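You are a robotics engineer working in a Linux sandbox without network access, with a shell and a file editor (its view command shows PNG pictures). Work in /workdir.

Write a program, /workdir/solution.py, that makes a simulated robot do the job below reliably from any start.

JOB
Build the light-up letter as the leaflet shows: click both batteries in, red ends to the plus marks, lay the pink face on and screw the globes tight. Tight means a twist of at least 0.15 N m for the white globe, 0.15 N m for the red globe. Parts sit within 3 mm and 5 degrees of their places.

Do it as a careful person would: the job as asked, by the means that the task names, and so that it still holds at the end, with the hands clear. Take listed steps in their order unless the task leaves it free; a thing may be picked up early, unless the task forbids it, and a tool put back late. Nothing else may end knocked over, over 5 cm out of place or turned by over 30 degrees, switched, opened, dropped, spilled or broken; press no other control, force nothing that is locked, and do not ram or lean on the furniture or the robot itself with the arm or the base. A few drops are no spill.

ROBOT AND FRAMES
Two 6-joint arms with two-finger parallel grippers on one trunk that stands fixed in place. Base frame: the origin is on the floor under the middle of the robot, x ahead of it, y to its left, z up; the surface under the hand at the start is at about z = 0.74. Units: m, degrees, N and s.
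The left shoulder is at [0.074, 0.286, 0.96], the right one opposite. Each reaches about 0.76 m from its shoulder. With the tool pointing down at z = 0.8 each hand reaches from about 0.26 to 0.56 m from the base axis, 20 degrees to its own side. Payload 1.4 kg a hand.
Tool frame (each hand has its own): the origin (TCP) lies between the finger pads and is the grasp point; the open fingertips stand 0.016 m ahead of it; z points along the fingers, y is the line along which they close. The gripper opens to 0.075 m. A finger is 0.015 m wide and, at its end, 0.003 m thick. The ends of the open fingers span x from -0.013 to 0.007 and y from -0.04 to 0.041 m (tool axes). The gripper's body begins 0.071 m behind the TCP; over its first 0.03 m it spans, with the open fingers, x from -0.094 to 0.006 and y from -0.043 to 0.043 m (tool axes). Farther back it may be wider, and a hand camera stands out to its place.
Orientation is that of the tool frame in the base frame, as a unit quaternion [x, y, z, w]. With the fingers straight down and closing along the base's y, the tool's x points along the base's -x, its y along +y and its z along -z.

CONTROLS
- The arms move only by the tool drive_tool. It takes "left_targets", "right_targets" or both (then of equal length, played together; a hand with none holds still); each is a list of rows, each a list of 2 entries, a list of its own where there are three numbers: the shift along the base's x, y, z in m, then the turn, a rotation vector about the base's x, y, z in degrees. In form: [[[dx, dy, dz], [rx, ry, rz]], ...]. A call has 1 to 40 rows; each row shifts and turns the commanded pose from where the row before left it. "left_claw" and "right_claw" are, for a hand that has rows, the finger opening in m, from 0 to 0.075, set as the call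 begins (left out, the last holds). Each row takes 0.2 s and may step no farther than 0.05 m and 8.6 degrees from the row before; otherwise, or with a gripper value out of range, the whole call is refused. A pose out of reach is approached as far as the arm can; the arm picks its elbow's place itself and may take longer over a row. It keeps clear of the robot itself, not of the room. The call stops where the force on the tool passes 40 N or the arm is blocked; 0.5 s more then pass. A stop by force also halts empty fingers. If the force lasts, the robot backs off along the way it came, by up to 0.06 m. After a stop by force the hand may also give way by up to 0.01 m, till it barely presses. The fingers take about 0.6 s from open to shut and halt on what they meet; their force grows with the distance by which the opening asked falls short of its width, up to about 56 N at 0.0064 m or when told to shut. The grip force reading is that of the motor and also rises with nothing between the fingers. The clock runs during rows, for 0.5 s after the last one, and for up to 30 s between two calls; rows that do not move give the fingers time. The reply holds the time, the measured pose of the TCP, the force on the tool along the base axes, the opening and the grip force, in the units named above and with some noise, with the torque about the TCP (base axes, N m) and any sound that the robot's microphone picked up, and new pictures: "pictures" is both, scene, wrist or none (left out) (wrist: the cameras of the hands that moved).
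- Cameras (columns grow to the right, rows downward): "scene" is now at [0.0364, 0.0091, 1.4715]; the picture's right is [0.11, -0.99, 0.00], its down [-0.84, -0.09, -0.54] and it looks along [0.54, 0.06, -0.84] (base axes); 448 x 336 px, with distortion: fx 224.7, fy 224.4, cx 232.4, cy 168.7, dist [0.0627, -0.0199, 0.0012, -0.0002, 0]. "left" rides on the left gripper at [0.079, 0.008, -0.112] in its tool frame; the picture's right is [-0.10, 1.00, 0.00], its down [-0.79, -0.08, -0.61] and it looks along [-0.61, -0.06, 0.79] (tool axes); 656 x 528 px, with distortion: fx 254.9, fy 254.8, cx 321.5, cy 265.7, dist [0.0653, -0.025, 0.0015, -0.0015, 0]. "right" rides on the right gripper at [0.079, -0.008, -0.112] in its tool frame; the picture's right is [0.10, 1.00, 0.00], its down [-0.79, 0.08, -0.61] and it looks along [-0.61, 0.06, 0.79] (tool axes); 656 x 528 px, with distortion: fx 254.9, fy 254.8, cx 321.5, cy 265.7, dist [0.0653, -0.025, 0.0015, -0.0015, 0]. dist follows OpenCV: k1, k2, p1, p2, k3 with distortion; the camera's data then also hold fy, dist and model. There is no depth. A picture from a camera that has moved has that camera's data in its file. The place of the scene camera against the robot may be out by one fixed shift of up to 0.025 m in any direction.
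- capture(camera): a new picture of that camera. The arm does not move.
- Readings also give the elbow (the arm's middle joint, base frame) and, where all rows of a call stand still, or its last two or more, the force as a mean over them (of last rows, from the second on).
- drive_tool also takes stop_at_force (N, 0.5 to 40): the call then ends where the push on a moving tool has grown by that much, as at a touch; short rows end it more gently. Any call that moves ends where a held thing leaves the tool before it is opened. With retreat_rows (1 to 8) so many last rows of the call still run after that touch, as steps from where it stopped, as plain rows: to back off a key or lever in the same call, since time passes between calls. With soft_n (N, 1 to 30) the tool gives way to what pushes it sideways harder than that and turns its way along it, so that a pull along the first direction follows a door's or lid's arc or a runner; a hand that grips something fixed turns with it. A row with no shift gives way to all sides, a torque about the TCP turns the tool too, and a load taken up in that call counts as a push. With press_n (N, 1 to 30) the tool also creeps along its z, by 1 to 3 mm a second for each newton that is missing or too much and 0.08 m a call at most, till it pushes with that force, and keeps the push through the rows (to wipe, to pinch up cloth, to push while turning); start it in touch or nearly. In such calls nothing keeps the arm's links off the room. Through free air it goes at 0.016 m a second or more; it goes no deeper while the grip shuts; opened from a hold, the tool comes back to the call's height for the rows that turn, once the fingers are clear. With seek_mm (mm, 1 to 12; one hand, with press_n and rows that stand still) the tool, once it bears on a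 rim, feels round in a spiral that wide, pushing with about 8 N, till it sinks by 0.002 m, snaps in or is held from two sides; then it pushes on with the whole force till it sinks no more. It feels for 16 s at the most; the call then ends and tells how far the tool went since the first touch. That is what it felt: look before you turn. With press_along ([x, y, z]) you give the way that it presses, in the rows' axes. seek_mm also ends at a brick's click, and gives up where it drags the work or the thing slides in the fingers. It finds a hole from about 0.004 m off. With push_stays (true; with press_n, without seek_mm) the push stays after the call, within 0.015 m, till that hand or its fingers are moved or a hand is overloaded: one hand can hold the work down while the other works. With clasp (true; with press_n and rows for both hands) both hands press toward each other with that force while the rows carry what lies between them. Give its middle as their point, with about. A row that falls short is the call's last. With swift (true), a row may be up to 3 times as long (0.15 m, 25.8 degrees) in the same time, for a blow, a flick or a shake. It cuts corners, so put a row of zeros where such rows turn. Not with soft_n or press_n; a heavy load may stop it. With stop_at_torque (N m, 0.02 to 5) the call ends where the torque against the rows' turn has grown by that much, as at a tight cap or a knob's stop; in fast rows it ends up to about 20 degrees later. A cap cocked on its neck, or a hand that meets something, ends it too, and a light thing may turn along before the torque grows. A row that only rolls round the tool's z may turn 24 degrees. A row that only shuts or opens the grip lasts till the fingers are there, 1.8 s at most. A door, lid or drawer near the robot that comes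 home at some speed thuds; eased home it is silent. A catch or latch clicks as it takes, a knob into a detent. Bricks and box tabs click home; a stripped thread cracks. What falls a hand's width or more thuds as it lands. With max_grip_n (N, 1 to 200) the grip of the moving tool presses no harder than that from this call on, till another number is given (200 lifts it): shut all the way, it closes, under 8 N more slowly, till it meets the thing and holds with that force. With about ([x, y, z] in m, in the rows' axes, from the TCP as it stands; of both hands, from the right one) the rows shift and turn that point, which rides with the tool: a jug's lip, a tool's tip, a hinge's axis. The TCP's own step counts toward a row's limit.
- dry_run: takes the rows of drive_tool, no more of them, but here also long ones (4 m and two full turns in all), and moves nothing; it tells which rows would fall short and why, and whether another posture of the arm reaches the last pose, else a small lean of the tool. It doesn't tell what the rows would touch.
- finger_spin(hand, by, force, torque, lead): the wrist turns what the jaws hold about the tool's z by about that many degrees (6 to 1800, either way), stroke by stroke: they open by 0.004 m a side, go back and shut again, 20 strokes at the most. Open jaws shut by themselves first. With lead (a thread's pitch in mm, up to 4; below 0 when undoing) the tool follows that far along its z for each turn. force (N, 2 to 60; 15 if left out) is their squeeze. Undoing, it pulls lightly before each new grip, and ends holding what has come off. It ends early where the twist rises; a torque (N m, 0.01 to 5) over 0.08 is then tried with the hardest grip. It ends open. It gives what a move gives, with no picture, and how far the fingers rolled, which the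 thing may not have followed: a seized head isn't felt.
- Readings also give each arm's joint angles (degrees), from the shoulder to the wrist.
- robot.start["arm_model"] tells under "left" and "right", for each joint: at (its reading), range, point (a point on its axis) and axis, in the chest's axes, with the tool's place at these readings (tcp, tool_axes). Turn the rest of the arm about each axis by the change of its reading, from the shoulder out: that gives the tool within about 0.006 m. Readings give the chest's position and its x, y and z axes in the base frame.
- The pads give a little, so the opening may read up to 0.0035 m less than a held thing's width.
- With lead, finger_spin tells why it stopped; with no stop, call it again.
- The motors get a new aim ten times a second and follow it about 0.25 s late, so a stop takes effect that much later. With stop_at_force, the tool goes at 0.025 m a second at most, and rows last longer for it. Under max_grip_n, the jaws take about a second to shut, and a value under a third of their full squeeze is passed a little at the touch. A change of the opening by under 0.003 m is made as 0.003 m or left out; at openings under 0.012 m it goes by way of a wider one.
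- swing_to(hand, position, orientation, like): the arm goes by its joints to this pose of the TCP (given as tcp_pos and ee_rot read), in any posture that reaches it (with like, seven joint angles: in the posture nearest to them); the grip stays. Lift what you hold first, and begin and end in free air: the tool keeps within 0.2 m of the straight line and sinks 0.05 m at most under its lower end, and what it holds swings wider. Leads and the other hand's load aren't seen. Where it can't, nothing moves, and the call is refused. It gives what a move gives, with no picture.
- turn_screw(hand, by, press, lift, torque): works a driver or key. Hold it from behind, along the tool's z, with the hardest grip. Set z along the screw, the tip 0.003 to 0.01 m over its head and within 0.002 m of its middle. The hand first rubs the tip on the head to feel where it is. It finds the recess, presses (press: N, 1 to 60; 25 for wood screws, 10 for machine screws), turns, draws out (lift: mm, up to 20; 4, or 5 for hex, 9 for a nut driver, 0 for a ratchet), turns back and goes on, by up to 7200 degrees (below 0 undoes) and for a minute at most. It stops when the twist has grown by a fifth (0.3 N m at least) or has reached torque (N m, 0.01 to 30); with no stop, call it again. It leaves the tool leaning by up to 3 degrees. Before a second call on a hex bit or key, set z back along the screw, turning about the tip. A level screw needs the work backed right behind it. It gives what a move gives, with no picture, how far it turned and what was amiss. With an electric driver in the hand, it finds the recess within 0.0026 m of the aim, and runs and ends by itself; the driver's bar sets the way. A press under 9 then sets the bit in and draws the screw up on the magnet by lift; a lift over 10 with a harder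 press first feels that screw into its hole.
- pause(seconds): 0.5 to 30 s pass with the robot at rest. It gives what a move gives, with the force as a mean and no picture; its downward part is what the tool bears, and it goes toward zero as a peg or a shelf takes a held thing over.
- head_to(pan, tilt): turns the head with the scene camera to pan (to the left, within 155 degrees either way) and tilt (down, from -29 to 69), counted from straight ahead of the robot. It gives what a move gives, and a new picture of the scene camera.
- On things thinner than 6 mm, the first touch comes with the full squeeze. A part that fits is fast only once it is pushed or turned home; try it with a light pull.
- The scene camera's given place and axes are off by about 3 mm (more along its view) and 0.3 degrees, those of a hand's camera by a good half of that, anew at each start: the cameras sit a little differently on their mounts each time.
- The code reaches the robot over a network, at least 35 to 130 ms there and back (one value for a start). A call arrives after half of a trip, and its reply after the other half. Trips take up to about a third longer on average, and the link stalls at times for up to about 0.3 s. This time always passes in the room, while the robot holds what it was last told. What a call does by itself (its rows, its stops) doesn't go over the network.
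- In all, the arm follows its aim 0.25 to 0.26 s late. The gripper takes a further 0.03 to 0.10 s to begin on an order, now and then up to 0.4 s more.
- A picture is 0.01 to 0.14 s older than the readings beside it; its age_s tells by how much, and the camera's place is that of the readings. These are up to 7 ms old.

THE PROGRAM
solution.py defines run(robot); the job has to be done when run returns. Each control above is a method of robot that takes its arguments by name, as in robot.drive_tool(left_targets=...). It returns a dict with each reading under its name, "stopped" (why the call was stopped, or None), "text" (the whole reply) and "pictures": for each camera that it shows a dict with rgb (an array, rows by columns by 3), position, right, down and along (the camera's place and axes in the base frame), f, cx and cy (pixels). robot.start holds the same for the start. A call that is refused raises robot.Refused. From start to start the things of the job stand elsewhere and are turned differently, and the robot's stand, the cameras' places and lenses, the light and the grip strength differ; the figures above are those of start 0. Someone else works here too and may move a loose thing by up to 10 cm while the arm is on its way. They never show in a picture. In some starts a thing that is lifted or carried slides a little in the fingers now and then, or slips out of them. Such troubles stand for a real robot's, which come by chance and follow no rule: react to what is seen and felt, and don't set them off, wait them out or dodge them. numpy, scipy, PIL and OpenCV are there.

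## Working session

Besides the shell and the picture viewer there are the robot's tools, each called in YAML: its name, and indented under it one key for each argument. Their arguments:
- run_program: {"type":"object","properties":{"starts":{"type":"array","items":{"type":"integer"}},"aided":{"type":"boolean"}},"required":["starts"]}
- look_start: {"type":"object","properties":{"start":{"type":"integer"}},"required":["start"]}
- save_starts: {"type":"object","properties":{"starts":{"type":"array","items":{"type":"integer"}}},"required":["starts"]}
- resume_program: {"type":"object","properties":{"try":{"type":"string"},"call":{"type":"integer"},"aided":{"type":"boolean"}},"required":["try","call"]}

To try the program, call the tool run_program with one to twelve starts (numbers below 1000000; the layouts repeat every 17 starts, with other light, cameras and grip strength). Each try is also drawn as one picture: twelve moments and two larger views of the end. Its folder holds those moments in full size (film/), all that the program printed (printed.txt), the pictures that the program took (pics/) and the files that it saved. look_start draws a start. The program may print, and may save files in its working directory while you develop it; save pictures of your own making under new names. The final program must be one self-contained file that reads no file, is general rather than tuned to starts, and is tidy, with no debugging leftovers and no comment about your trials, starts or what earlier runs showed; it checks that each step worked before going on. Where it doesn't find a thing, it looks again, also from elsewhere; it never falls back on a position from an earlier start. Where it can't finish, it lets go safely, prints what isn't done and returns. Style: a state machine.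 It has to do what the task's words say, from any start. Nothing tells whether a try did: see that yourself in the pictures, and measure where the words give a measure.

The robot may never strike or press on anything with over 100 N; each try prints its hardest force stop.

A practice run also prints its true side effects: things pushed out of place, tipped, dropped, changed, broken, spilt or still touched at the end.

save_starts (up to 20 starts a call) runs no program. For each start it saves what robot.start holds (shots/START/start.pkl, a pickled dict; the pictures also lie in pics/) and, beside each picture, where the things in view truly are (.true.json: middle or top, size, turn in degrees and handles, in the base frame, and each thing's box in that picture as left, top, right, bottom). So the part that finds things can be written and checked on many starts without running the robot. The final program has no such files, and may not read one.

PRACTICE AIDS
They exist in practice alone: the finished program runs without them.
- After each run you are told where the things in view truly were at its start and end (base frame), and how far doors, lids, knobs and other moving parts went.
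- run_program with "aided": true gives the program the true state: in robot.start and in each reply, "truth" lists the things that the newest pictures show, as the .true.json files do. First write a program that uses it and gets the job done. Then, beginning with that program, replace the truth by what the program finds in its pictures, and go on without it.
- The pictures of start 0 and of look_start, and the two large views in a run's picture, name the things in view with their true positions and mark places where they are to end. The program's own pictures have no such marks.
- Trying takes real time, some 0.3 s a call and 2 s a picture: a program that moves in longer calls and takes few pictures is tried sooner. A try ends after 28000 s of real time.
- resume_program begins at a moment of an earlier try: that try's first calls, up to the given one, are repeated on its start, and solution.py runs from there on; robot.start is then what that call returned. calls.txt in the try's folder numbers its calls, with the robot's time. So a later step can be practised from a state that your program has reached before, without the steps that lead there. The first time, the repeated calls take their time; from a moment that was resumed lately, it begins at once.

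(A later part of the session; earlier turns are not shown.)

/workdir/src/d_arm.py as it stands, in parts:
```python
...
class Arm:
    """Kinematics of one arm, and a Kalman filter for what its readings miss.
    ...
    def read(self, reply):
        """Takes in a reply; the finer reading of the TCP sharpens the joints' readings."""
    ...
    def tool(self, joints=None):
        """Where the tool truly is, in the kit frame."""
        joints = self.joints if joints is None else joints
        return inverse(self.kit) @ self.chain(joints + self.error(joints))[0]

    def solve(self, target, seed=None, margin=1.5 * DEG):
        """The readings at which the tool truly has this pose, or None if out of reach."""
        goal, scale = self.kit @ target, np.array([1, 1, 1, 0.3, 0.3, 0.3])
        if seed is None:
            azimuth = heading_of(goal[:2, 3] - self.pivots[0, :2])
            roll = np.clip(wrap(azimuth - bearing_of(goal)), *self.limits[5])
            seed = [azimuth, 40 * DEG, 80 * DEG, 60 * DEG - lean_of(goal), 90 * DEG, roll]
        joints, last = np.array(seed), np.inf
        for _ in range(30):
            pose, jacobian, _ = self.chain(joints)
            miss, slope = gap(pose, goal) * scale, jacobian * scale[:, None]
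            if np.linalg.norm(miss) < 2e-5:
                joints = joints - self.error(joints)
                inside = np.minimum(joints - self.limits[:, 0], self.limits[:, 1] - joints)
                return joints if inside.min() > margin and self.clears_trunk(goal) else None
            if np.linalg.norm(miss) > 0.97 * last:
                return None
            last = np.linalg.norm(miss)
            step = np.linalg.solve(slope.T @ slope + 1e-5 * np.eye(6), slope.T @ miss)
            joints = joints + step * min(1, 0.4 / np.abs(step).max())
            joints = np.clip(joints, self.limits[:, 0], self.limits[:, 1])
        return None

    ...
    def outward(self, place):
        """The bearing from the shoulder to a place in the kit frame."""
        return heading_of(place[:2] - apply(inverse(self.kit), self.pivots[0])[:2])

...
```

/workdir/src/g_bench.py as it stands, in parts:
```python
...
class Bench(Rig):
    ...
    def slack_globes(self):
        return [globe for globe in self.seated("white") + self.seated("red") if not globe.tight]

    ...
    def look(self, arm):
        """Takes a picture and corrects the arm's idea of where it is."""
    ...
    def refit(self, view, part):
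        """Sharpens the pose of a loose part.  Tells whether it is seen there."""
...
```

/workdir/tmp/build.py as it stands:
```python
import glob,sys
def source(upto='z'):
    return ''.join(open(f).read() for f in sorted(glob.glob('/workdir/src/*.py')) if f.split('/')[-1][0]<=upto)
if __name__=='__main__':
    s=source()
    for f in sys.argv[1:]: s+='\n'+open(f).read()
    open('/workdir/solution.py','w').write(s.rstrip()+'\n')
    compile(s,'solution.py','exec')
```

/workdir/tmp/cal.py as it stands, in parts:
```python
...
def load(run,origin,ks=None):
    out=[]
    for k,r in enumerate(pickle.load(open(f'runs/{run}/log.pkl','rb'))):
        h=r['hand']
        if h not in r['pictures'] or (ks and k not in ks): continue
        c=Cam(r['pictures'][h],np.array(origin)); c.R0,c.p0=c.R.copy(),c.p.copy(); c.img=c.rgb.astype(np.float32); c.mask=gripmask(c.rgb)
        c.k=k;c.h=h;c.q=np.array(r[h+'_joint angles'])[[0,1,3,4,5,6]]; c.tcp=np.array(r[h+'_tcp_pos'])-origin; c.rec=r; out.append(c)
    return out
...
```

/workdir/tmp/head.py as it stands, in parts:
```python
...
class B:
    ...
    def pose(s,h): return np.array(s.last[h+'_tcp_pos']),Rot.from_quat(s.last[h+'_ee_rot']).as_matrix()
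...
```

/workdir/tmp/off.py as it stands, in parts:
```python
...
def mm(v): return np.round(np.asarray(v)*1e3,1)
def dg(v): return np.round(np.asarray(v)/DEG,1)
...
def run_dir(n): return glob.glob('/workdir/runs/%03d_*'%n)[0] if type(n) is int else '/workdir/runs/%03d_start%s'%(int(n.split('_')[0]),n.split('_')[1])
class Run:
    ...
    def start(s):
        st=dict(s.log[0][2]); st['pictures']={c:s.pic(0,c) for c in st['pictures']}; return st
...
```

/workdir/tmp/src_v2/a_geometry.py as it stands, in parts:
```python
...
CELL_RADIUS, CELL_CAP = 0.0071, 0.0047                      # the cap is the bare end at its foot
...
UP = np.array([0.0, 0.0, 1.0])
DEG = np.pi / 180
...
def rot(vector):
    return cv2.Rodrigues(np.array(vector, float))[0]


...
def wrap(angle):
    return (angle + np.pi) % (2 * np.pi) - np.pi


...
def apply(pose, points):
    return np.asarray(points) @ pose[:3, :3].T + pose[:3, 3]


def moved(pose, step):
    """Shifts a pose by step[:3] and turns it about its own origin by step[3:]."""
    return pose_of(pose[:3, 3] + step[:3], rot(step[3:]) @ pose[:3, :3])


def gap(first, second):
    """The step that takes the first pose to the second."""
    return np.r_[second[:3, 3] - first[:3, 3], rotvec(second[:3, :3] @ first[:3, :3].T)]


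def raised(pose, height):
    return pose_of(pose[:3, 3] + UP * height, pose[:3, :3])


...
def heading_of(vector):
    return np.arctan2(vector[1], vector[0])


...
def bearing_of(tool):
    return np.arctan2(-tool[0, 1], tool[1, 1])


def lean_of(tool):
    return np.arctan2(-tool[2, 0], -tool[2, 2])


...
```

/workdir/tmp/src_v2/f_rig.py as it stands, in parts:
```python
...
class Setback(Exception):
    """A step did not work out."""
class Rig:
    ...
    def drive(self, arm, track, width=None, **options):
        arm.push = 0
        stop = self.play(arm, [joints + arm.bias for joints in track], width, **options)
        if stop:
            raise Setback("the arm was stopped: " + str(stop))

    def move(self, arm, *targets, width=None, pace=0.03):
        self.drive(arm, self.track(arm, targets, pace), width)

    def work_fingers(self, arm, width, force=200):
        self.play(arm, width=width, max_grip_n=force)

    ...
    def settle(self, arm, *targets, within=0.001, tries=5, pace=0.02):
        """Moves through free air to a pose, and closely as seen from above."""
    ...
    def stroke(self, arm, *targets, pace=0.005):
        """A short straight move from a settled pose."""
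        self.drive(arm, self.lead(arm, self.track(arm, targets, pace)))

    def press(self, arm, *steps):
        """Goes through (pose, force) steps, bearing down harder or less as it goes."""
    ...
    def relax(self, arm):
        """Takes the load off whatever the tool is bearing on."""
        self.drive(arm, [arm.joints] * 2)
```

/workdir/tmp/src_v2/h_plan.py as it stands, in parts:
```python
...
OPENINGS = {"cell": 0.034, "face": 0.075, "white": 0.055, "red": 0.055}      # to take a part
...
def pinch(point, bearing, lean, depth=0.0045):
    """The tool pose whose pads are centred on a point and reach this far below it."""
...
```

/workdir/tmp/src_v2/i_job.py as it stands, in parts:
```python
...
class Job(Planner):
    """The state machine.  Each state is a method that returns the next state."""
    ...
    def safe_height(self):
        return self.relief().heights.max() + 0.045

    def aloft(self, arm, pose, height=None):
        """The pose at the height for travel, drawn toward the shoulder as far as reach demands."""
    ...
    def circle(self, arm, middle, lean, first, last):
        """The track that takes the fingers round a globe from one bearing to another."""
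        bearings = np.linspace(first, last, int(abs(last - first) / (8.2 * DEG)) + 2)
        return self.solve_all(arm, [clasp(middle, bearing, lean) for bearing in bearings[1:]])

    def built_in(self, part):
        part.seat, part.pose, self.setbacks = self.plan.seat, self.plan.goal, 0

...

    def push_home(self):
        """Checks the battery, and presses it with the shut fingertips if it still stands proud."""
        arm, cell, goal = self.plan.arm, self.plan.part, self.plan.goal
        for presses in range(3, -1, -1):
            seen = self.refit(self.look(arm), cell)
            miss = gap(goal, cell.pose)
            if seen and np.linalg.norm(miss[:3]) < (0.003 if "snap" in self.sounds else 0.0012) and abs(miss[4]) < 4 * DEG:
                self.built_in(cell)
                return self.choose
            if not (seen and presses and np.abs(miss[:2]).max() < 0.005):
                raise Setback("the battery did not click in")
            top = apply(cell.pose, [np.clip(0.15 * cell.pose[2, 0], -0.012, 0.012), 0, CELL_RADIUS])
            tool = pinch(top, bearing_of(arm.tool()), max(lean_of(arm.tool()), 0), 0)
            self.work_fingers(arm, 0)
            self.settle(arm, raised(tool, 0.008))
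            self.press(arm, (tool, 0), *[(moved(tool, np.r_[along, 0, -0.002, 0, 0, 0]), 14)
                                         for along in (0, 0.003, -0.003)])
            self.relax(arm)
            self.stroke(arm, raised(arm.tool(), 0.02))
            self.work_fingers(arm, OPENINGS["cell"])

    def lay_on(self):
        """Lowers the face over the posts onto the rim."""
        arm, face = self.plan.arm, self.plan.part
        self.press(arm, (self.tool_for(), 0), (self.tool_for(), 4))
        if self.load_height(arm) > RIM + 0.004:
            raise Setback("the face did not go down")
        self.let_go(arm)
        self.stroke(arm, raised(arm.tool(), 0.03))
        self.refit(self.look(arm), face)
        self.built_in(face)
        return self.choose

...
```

```bash
cd /workdir/tmp; cat >> off.py <<'EOF'
import types as _types
def Blank(name): c=globals()[name]; return c.__new__(c)
_m=_types.ModuleType('devblank'); _m.Blank=Blank; sys.modules['devblank']=_m
def state(name,n):
    n,st,d,o=pickle.load(open(run_dir(name)+'/state_%d.pkl'%n,'rb')); b=Job.__new__(Job); b.__dict__.update(d); return b
EOF
cat > t33.py <<'EOF'
from off import *
b=state('30_10',96); arm=b.arm; t=arm.tool(); print(mm(t[:3,3]),dg(arm.joints),b.safe_height(),arm.outward(t[:3,3])/DEG)
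p=b.aloft(arm,t); print(mm(p[:3,3]))
for k in range(15):
    d=raised(t,.063); d[:3,3]+=k*rot(UP*arm.outward(t[:3,3]))@[-.01,0,0]
    a,c=arm.solve(d),arm.solve(d,arm.joints)
    print(k,None if a is None else dg(a),None if c is None else dg(c))
EOF
python3 t33.py
```

```text
[160.6 -50.5  61.7] [ 31.3  70.6  30.4  72.   71.  -66.7] 0.12425 -32.75041134180105
[160.6 -50.5 124.3]
0 None None
1 None None
2 None [ 31.3  60.8  35.3  76.9  71.  -66.7]
3 None [ 31.2  56.1  44.4  72.7  71.  -66.8]
4 None [ 31.2  52.3  51.4  69.5  71.  -66.8]
5 None [ 31.2  49.1  57.3  66.8  71.  -66.8]
6 None [ 31.1  46.2  62.5  64.5  71.  -66.9]
7 None [ 31.1  43.5  67.3  62.5  71.  -66.9]
8 None [ 31.1  40.9  71.7  60.7  71.  -66.9]
9 None [ 31.1  38.5  75.8  59.   71.  -67. ]
10 None [ 31.   36.2  79.7  57.5  71.  -67. ]
11 None [ 31.   34.   83.3  56.1  71.  -67. ]
12 None [ 30.9  31.8  86.8  54.9  71.  -67.1]
13 None [ 30.9  29.7  90.1  53.7  71.  -67.1]
14 None [ 30.9  27.6  93.4  52.6  70.9 -67.2]
```

```bash
cd /workdir; cat runs/0{2,3}*/trace.txt | grep "\[call" | sed -e 's/\[call [0-9]* t=[0-9.]*\]//' | sed -e 's/[0-9.]\+/N/g' | sort | uniq -c | sort -rn | head -20; grep -A22 "== click_in" runs/030_start5/trace.txt | head -60 | cut -c1-170
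```

```text
     17     None ['heard: snap']
      9     stopped in row N (right hand): the torque grew by the amount asked; the commanded pose is now the measured one ['stopped in row N (right hand): the torque grew by the amount asked; the commanded pose is now the measured one']
      5     stopped in row N (left hand): the torque grew by the amount asked; the commanded pose is now the measured one ['stopped in row N (left hand): the torque grew by the amount asked; the commanded pose is now the measured one']
      1     stopped in row N (right hand): the held thing left the tool; the commanded pose is now the measured one ['stopped in row N (right hand): the held thing left the tool; the commanded pose is now the measured one']
      1     stopped in row N (left hand): the held thing left the tool; the commanded pose is now the measured one ['stopped in row N (left hand): the held thing left the tool; the commanded pose is now the measured one']
== click_in 29 t=55.4 
   [call 30 t=58.9] None ['heard: snap']
    press 30 (1) err [-0.9 -2.4 -5.2] [-0.9 0.0 0.1] load [118.6 -54.5 11.6] F [ 2.4  2.  10.9] Mz -0.03 w 12.8 g 55
    work_fingers 32 (1) tcp [115.0 -53.3 25.7] b 0 load [118.7 -53.2 13.6] F [-2.49 -1.78  0.33] Mz 0.02 w 23.8 g 0
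    stroke 33 (1) err [-0.6 -0.4 -3.2] [-0.0 0.1 0.0]  F [ 0.  -0.1 -1. ] Mz -0.01 w 23.8 g 0
== push_home 33 t=63.0 
   look 34 in 143 0.95 [0.8 0.3 -0.1] [0.0 -0.1 -0.0]
     fit cell  51 0.88 by [0.7 -0.4 0.1] [0.0 -3.2 0.5] at [119.3 -52.2 14.6] [-0.6 -3.7 0.6] true [119.5 -52.0 15.0] yaw 0.0 tilt 1
== choose 34 t=63.8 
== approach 34 t=63.8 cell1 right lean 10 b -0 cost 1.2
   look 37 in 280 0.95 [0.1 0.6 0.3] [0.1 -0.1 0.2]
     fit cell  73 0.96 by [0.1 0.4 0.5] [0.0 -0.2 0.9] at [-32.5 -220.1 11.1] [0.0 0.7 0.6] true [-32.5 -219.0 11.0] yaw 0.0 tilt 0
     fit white  10 0.28 by [-0.8 1.3 0.0] [0.0 0.0 0.0] at [-117.8 -247.7 21.0]  true [67.5 -234.0 21.0] yaw -90.0 tilt 0
== pick 37 t=68.2 
    settle 38 (1) err [-0.1 0.3 -0.6] [-0.0 0.0 0.2]  F [ 0.   0.6 -0.4] Mz 0.01 w 33.9 g 0
   look 39 in 176 0.93 [0.4 -0.2 0.2] [-0.1 -0.0 -0.2]
     fit cell  86 0.96 by [0.6 0.5 -0.7] [-0.0 -0.6 -0.6] at [-31.9 -219.7 10.3] [0.0 0.1 0.0] true [-32.5 -219.0 11.0] yaw 0.0 tilt 0
    stroke 40 (1) err [0.0 0.4 0.6] [0.3 0.0 -0.1]  F [-0.6 -0.1  0.5] Mz 0.02 w 33.9 g 0
    work_fingers 41 (1) tcp [-34.2 -220.0 22.9] b 0  F [ 1.16 -0.12  0.26] Mz -0.01 w 13.0 g 55
    stroke 42 (1) err [-0.2 0.6 -0.0] [-0.0 0.0 0.1] load [-32.1 -219.3 30.3] F [-0.5 -0.5 -1. ] Mz 0.04 w 13.0 g 55
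== carry 42 t=76.5 
   look 45 in 222 0.99 [0.6 -0.3 -0.6] [-0.1 -0.1 0.0]
     fit cell held 47 1.00 by [1.0 0.2 -0.3] [0.0 -0.4 -0.0] at [46.3 -52.5 82.8] [0.6 -10.4 0.1] true [45.5 -52.0 84.0] yaw 0.0 tilt 11
--
== click_in 47 t=84.5 
   [call 48 t=88.0] None ['heard: snap']
    press 48 (1) err [1.3 -1.3 -5.9] [-0.8 -0.9 -0.2] load [41.0 -53.5 11.0] F [-1.8 -0.5  8.5] Mz -0.01 w 13.0 g 55
    work_fingers 50 (1) tcp [37.5 -52.1 26.1] b -0 load [41.3 -52.1 12.6] F [ 1.62  0.87 -0.23] Mz 0.01 w 24.1 g 0
    stroke 51 (1) err [-0.3 -0.1 -2.1] [0.0 -0.0 0.0]  F [ 0.7  0.8 -1. ] Mz -0.01 w 24.1 g 0
== push_home 51 t=91.6 
   look 52 in 175 1.00 [0.2 0.1 -0.4] [-0.0 -0.0 0.0]
     fit cell  58 0.92 by [0.3 0.3 -0.4] [-0.0 -2.9 0.0] at [41.5 -52.1 12.1] [-0.6 -3.8 -0.1] true [39.5 -52.0 15.0] yaw 0.0 tilt 3
    work_fingers 53 (1) tcp [37.7 -51.7 54.2] b -0  F [-1.41 -1.07 -0.64] Mz 0.02 w 0.0 g 42
    settle 56 (3) err [-0.1 -0.4 -0.4] [0.0 0.2 -0.1]  F [ 1.1 -0.3  0.3] Mz 0.04 w 0.0 g 42
    press 57 (1) err [2.3 -0.2 0.9] [-0.3 -0.3 0.2]  F [ 1.8  0.  14.4] Mz -0.01 w 0.0 g 42
    stroke 59 (1) err [-0.1 -0.4 -2.0] [-0.1 0.1 -0.0]  F [ 1.2  0.2 -2. ] Mz 0.04 w 0.0 g 42
    work_fingers 60 (1) tcp [52.3 -52.6 59.0] b -0  F [-1.56 -1.28 -0.67] Mz -0.06 w 33.9 g 0
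   look 61 in 175 0.98 [0.5 0.1 -0.1] [0.1 -0.1 -0.0]
     fit cell  63 0.93 by [0.8 0.1 -0.9] [-0.0 0.2 0.0] at [42.3 -52.0 11.2] [-0.6 -3.6 -0.1] true [39.5 -52.0 15.0] yaw 0.0 tilt 2
    work_fingers 62 (1) tcp [53.1 -52.5 58.6] b -0  F [ 2.39  1.66 -0.39] Mz 0.02 w 0.0 g 42
    settle 63 (1) err [0.3 0.2 -0.3] [-0.0 -0.0 0.2]  F [-0.3  0.7 -0.5] Mz 0.0 w 0.0 g 43
    press 64 (1) err [2.4 -0.6 2.0] [-0.0 -0.6 0.1]  F [ 2.9  2.1 15.2] Mz 0.02 w 0.0 g 42
    stroke 66 (1) err [-0.9 0.0 -2.1] [-0.2 0.2 0.1]  F [-2.3 -1.2 -1. ] Mz 0.05 w 0.0 g 42
    work_fingers 67 (1) tcp [51.8 -52.6 57.0] b -0  F [-0.06 -0.54 -0.59] Mz 0.0 w 33.9 g 0
   look 68 in 178 0.99 [0.0 0.2 -0.2] [0.0 -0.0 0.0]
     fit cell  59 0.89 by [0.2 0.1 -0.4] [0.0 -2.2 -0.3] at [42.5 -51.8 10.8] [-0.6 -5.8 -0.4] true [39.5 -52.0 15.0] yaw 0.0 tilt 2
    work_fingers 69 (1) tcp [51.9 -52.4 57.4] b -0  F [ 0.86  0.57 -0.93] Mz -0.01 w 0.0 g 43
--
== click_in 101 t=174.5 
    press 102 (1) err [4.3 -3.2 -2.8] [-1.5 -1.7 -0.3] load [44.1 -55.5 14.0] F [1.  0.4 8.9] Mz -0.02 w 13.6 g 54
    press 103 (1) err [4.0 -3.8 -3.6] [-1.8 -1.6 -0.2] load [44.3 -56.1 13.2] F [-3.7 -1.5 11.3] Mz -0.04 w 13.3 g 55
    work_fingers 105 (1) tcp [43.7 -53.6 27.8] b -0 load [45.9 -53.7 16.9] F [-1.88 -1.51 -0.35] Mz -0.03 w 24.4 g 0
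    stroke 106 (1) err [3.5 1.9 5.8] [0.8 -1.0 -0.1]  F [ 1.3  0.6 -0.6] Mz -0.04 w 24.4 g 0
== push_home 106 t=183.8 
   look 107 in 115 0.63 [-1.1 0.6 0.3] [0.1 0.1 0.3]
     fit cell  69 0.95 by [-0.3 1.2 -1.8] [0.0 -1.8 -0.3] at [44.4 -53.4 13.8] [-1.5 -3.6 -0.5] true [39.5 -52.0 17.0] yaw 0.0 tilt 0
    work_fingers 108 (1) tcp [46.4 -49.4 63.7] b 0  F [-0.08 -0.34 -0.77] Mz 0.0 w 0.0 g 38
    settle 113 (5) err [0.9 0.4 2.1] [0.2 -0.0 -0.2]  F [2.1 2.1 1.3] Mz 0.0 w 0.0 g 38
    press 114 (1) err [0.4 -1.0 4.8] [-0.2 -0.2 0.2]  F [ 0.6  0.1 16.2] Mz 0.01 w 0.0 g 38
    stroke 116 (1) err [-0.9 -0.6 -2.8] [-0.1 0.2 -0.0]  F [ 0.1  0.4 -0.9] Mz -0.01 w 0.0 g 37
```

```bash
cd /workdir; python3 - <<'EOF'
p='src/d_arm.py'; s=open(p).read()
s=s.replace('''            azimuth = heading_of(goal[:2, 3] - self.pivots[0, :2])
            roll = np.clip(wrap(azimuth - bearing_of(goal)), *self.limits[5])
            seed = [azimuth, 40 * DEG, 80 * DEG, 60 * DEG - lean_of(goal), 90 * DEG, roll]
''','''            azimuth, mirror = heading_of(goal[:2, 3] - self.pivots[0, :2]), self.axes[0, 2]
            roll = np.clip(mirror * wrap(azimuth - bearing_of(goal)), *self.limits[5])
            seed = [mirror * azimuth, 40 * DEG, 80 * DEG, 60 * DEG - lean_of(goal), 90 * DEG, roll]
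''')
open(p,'w').write(s)
p='src/i_job.py'; s=open(p).read()
a=s.index('    def push_home(self):'); b=s.index('    def lay_on(self):')
s=s[:a]+'''    def push_home(self):
        """Presses the battery with the shut fingertips if it has not been heard to snap in."""
        arm, cell, goal = self.plan.arm, self.plan.part, self.plan.goal
        for presses in range(3, -1, -1):
            seen = self.refit(self.look(arm), cell)
            if "snap" in self.sounds:
                self.built_in(cell)
                return self.choose
            if not (seen and presses and np.abs(gap(goal, cell.pose)[:2]).max() < 0.006):
                raise Setback("the battery did not click in")
            top = apply(cell.pose, [np.clip(0.15 * cell.pose[2, 0], -0.012, 0.012), 0, CELL_RADIUS])
            tool = pinch(top, bearing_of(arm.tool()), max(lean_of(arm.tool()), 0), 0)
            self.work_fingers(arm, 0)
            self.settle(arm, raised(tool, 0.008))
            self.press(arm, (tool, 0), *[(moved(tool, np.r_[along, 0, -0.002, 0, 0, 0]), 14)
                                         for along in (0, 0.003, -0.003)])
            self.relax(arm)
            self.stroke(arm, raised(arm.tool(), 0.02))
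            self.work_fingers(arm, OPENINGS["cell"])

'''+s[b:]
open(p,'w').write(s)
EOF
cat > tmp/quick.py <<'EOF'

def _noscrew(s):
    g=s.slack_globes()[0]; g.tight=True; a=s.arm; m=g.pose[:3,3]; t=a.tool()
    b=bearing_of(t); o=b+wrap(a.outward(m)-b); s.drive(a,s.circle(a,m,lean_of(t),b,o))
    s.move(a,s.aloft(a,a.tool()),pace=.015); return s.choose
Job.screw=_noscrew
EOF
python3 tmp/build.py tmp/dev.py tmp/quick.py; cd tmp; python3 - <<'EOF'
from off import *
R=Run('30_7'); st=R.start()
for s in('left','right'): print(Arm(st,s).axes)
EOF
```

```text
[[ 0.      0.     -1.    ]
 [ 0.3059  0.9521  0.    ]
 [ 0.3059  0.9521  0.    ]
 [ 0.3059  0.9521  0.    ]
 [ 0.9521 -0.3059  0.0022]
 [-0.0039 -0.005   1.    ]]
[[ 0.      0.      1.    ]
 [-0.6837  0.7298  0.    ]
 [-0.6837  0.7298  0.    ]
 [-0.6837  0.7298  0.    ]
 [-0.7298 -0.6836 -0.0057]
 [ 0.0065  0.0014 -1.    ]]
```

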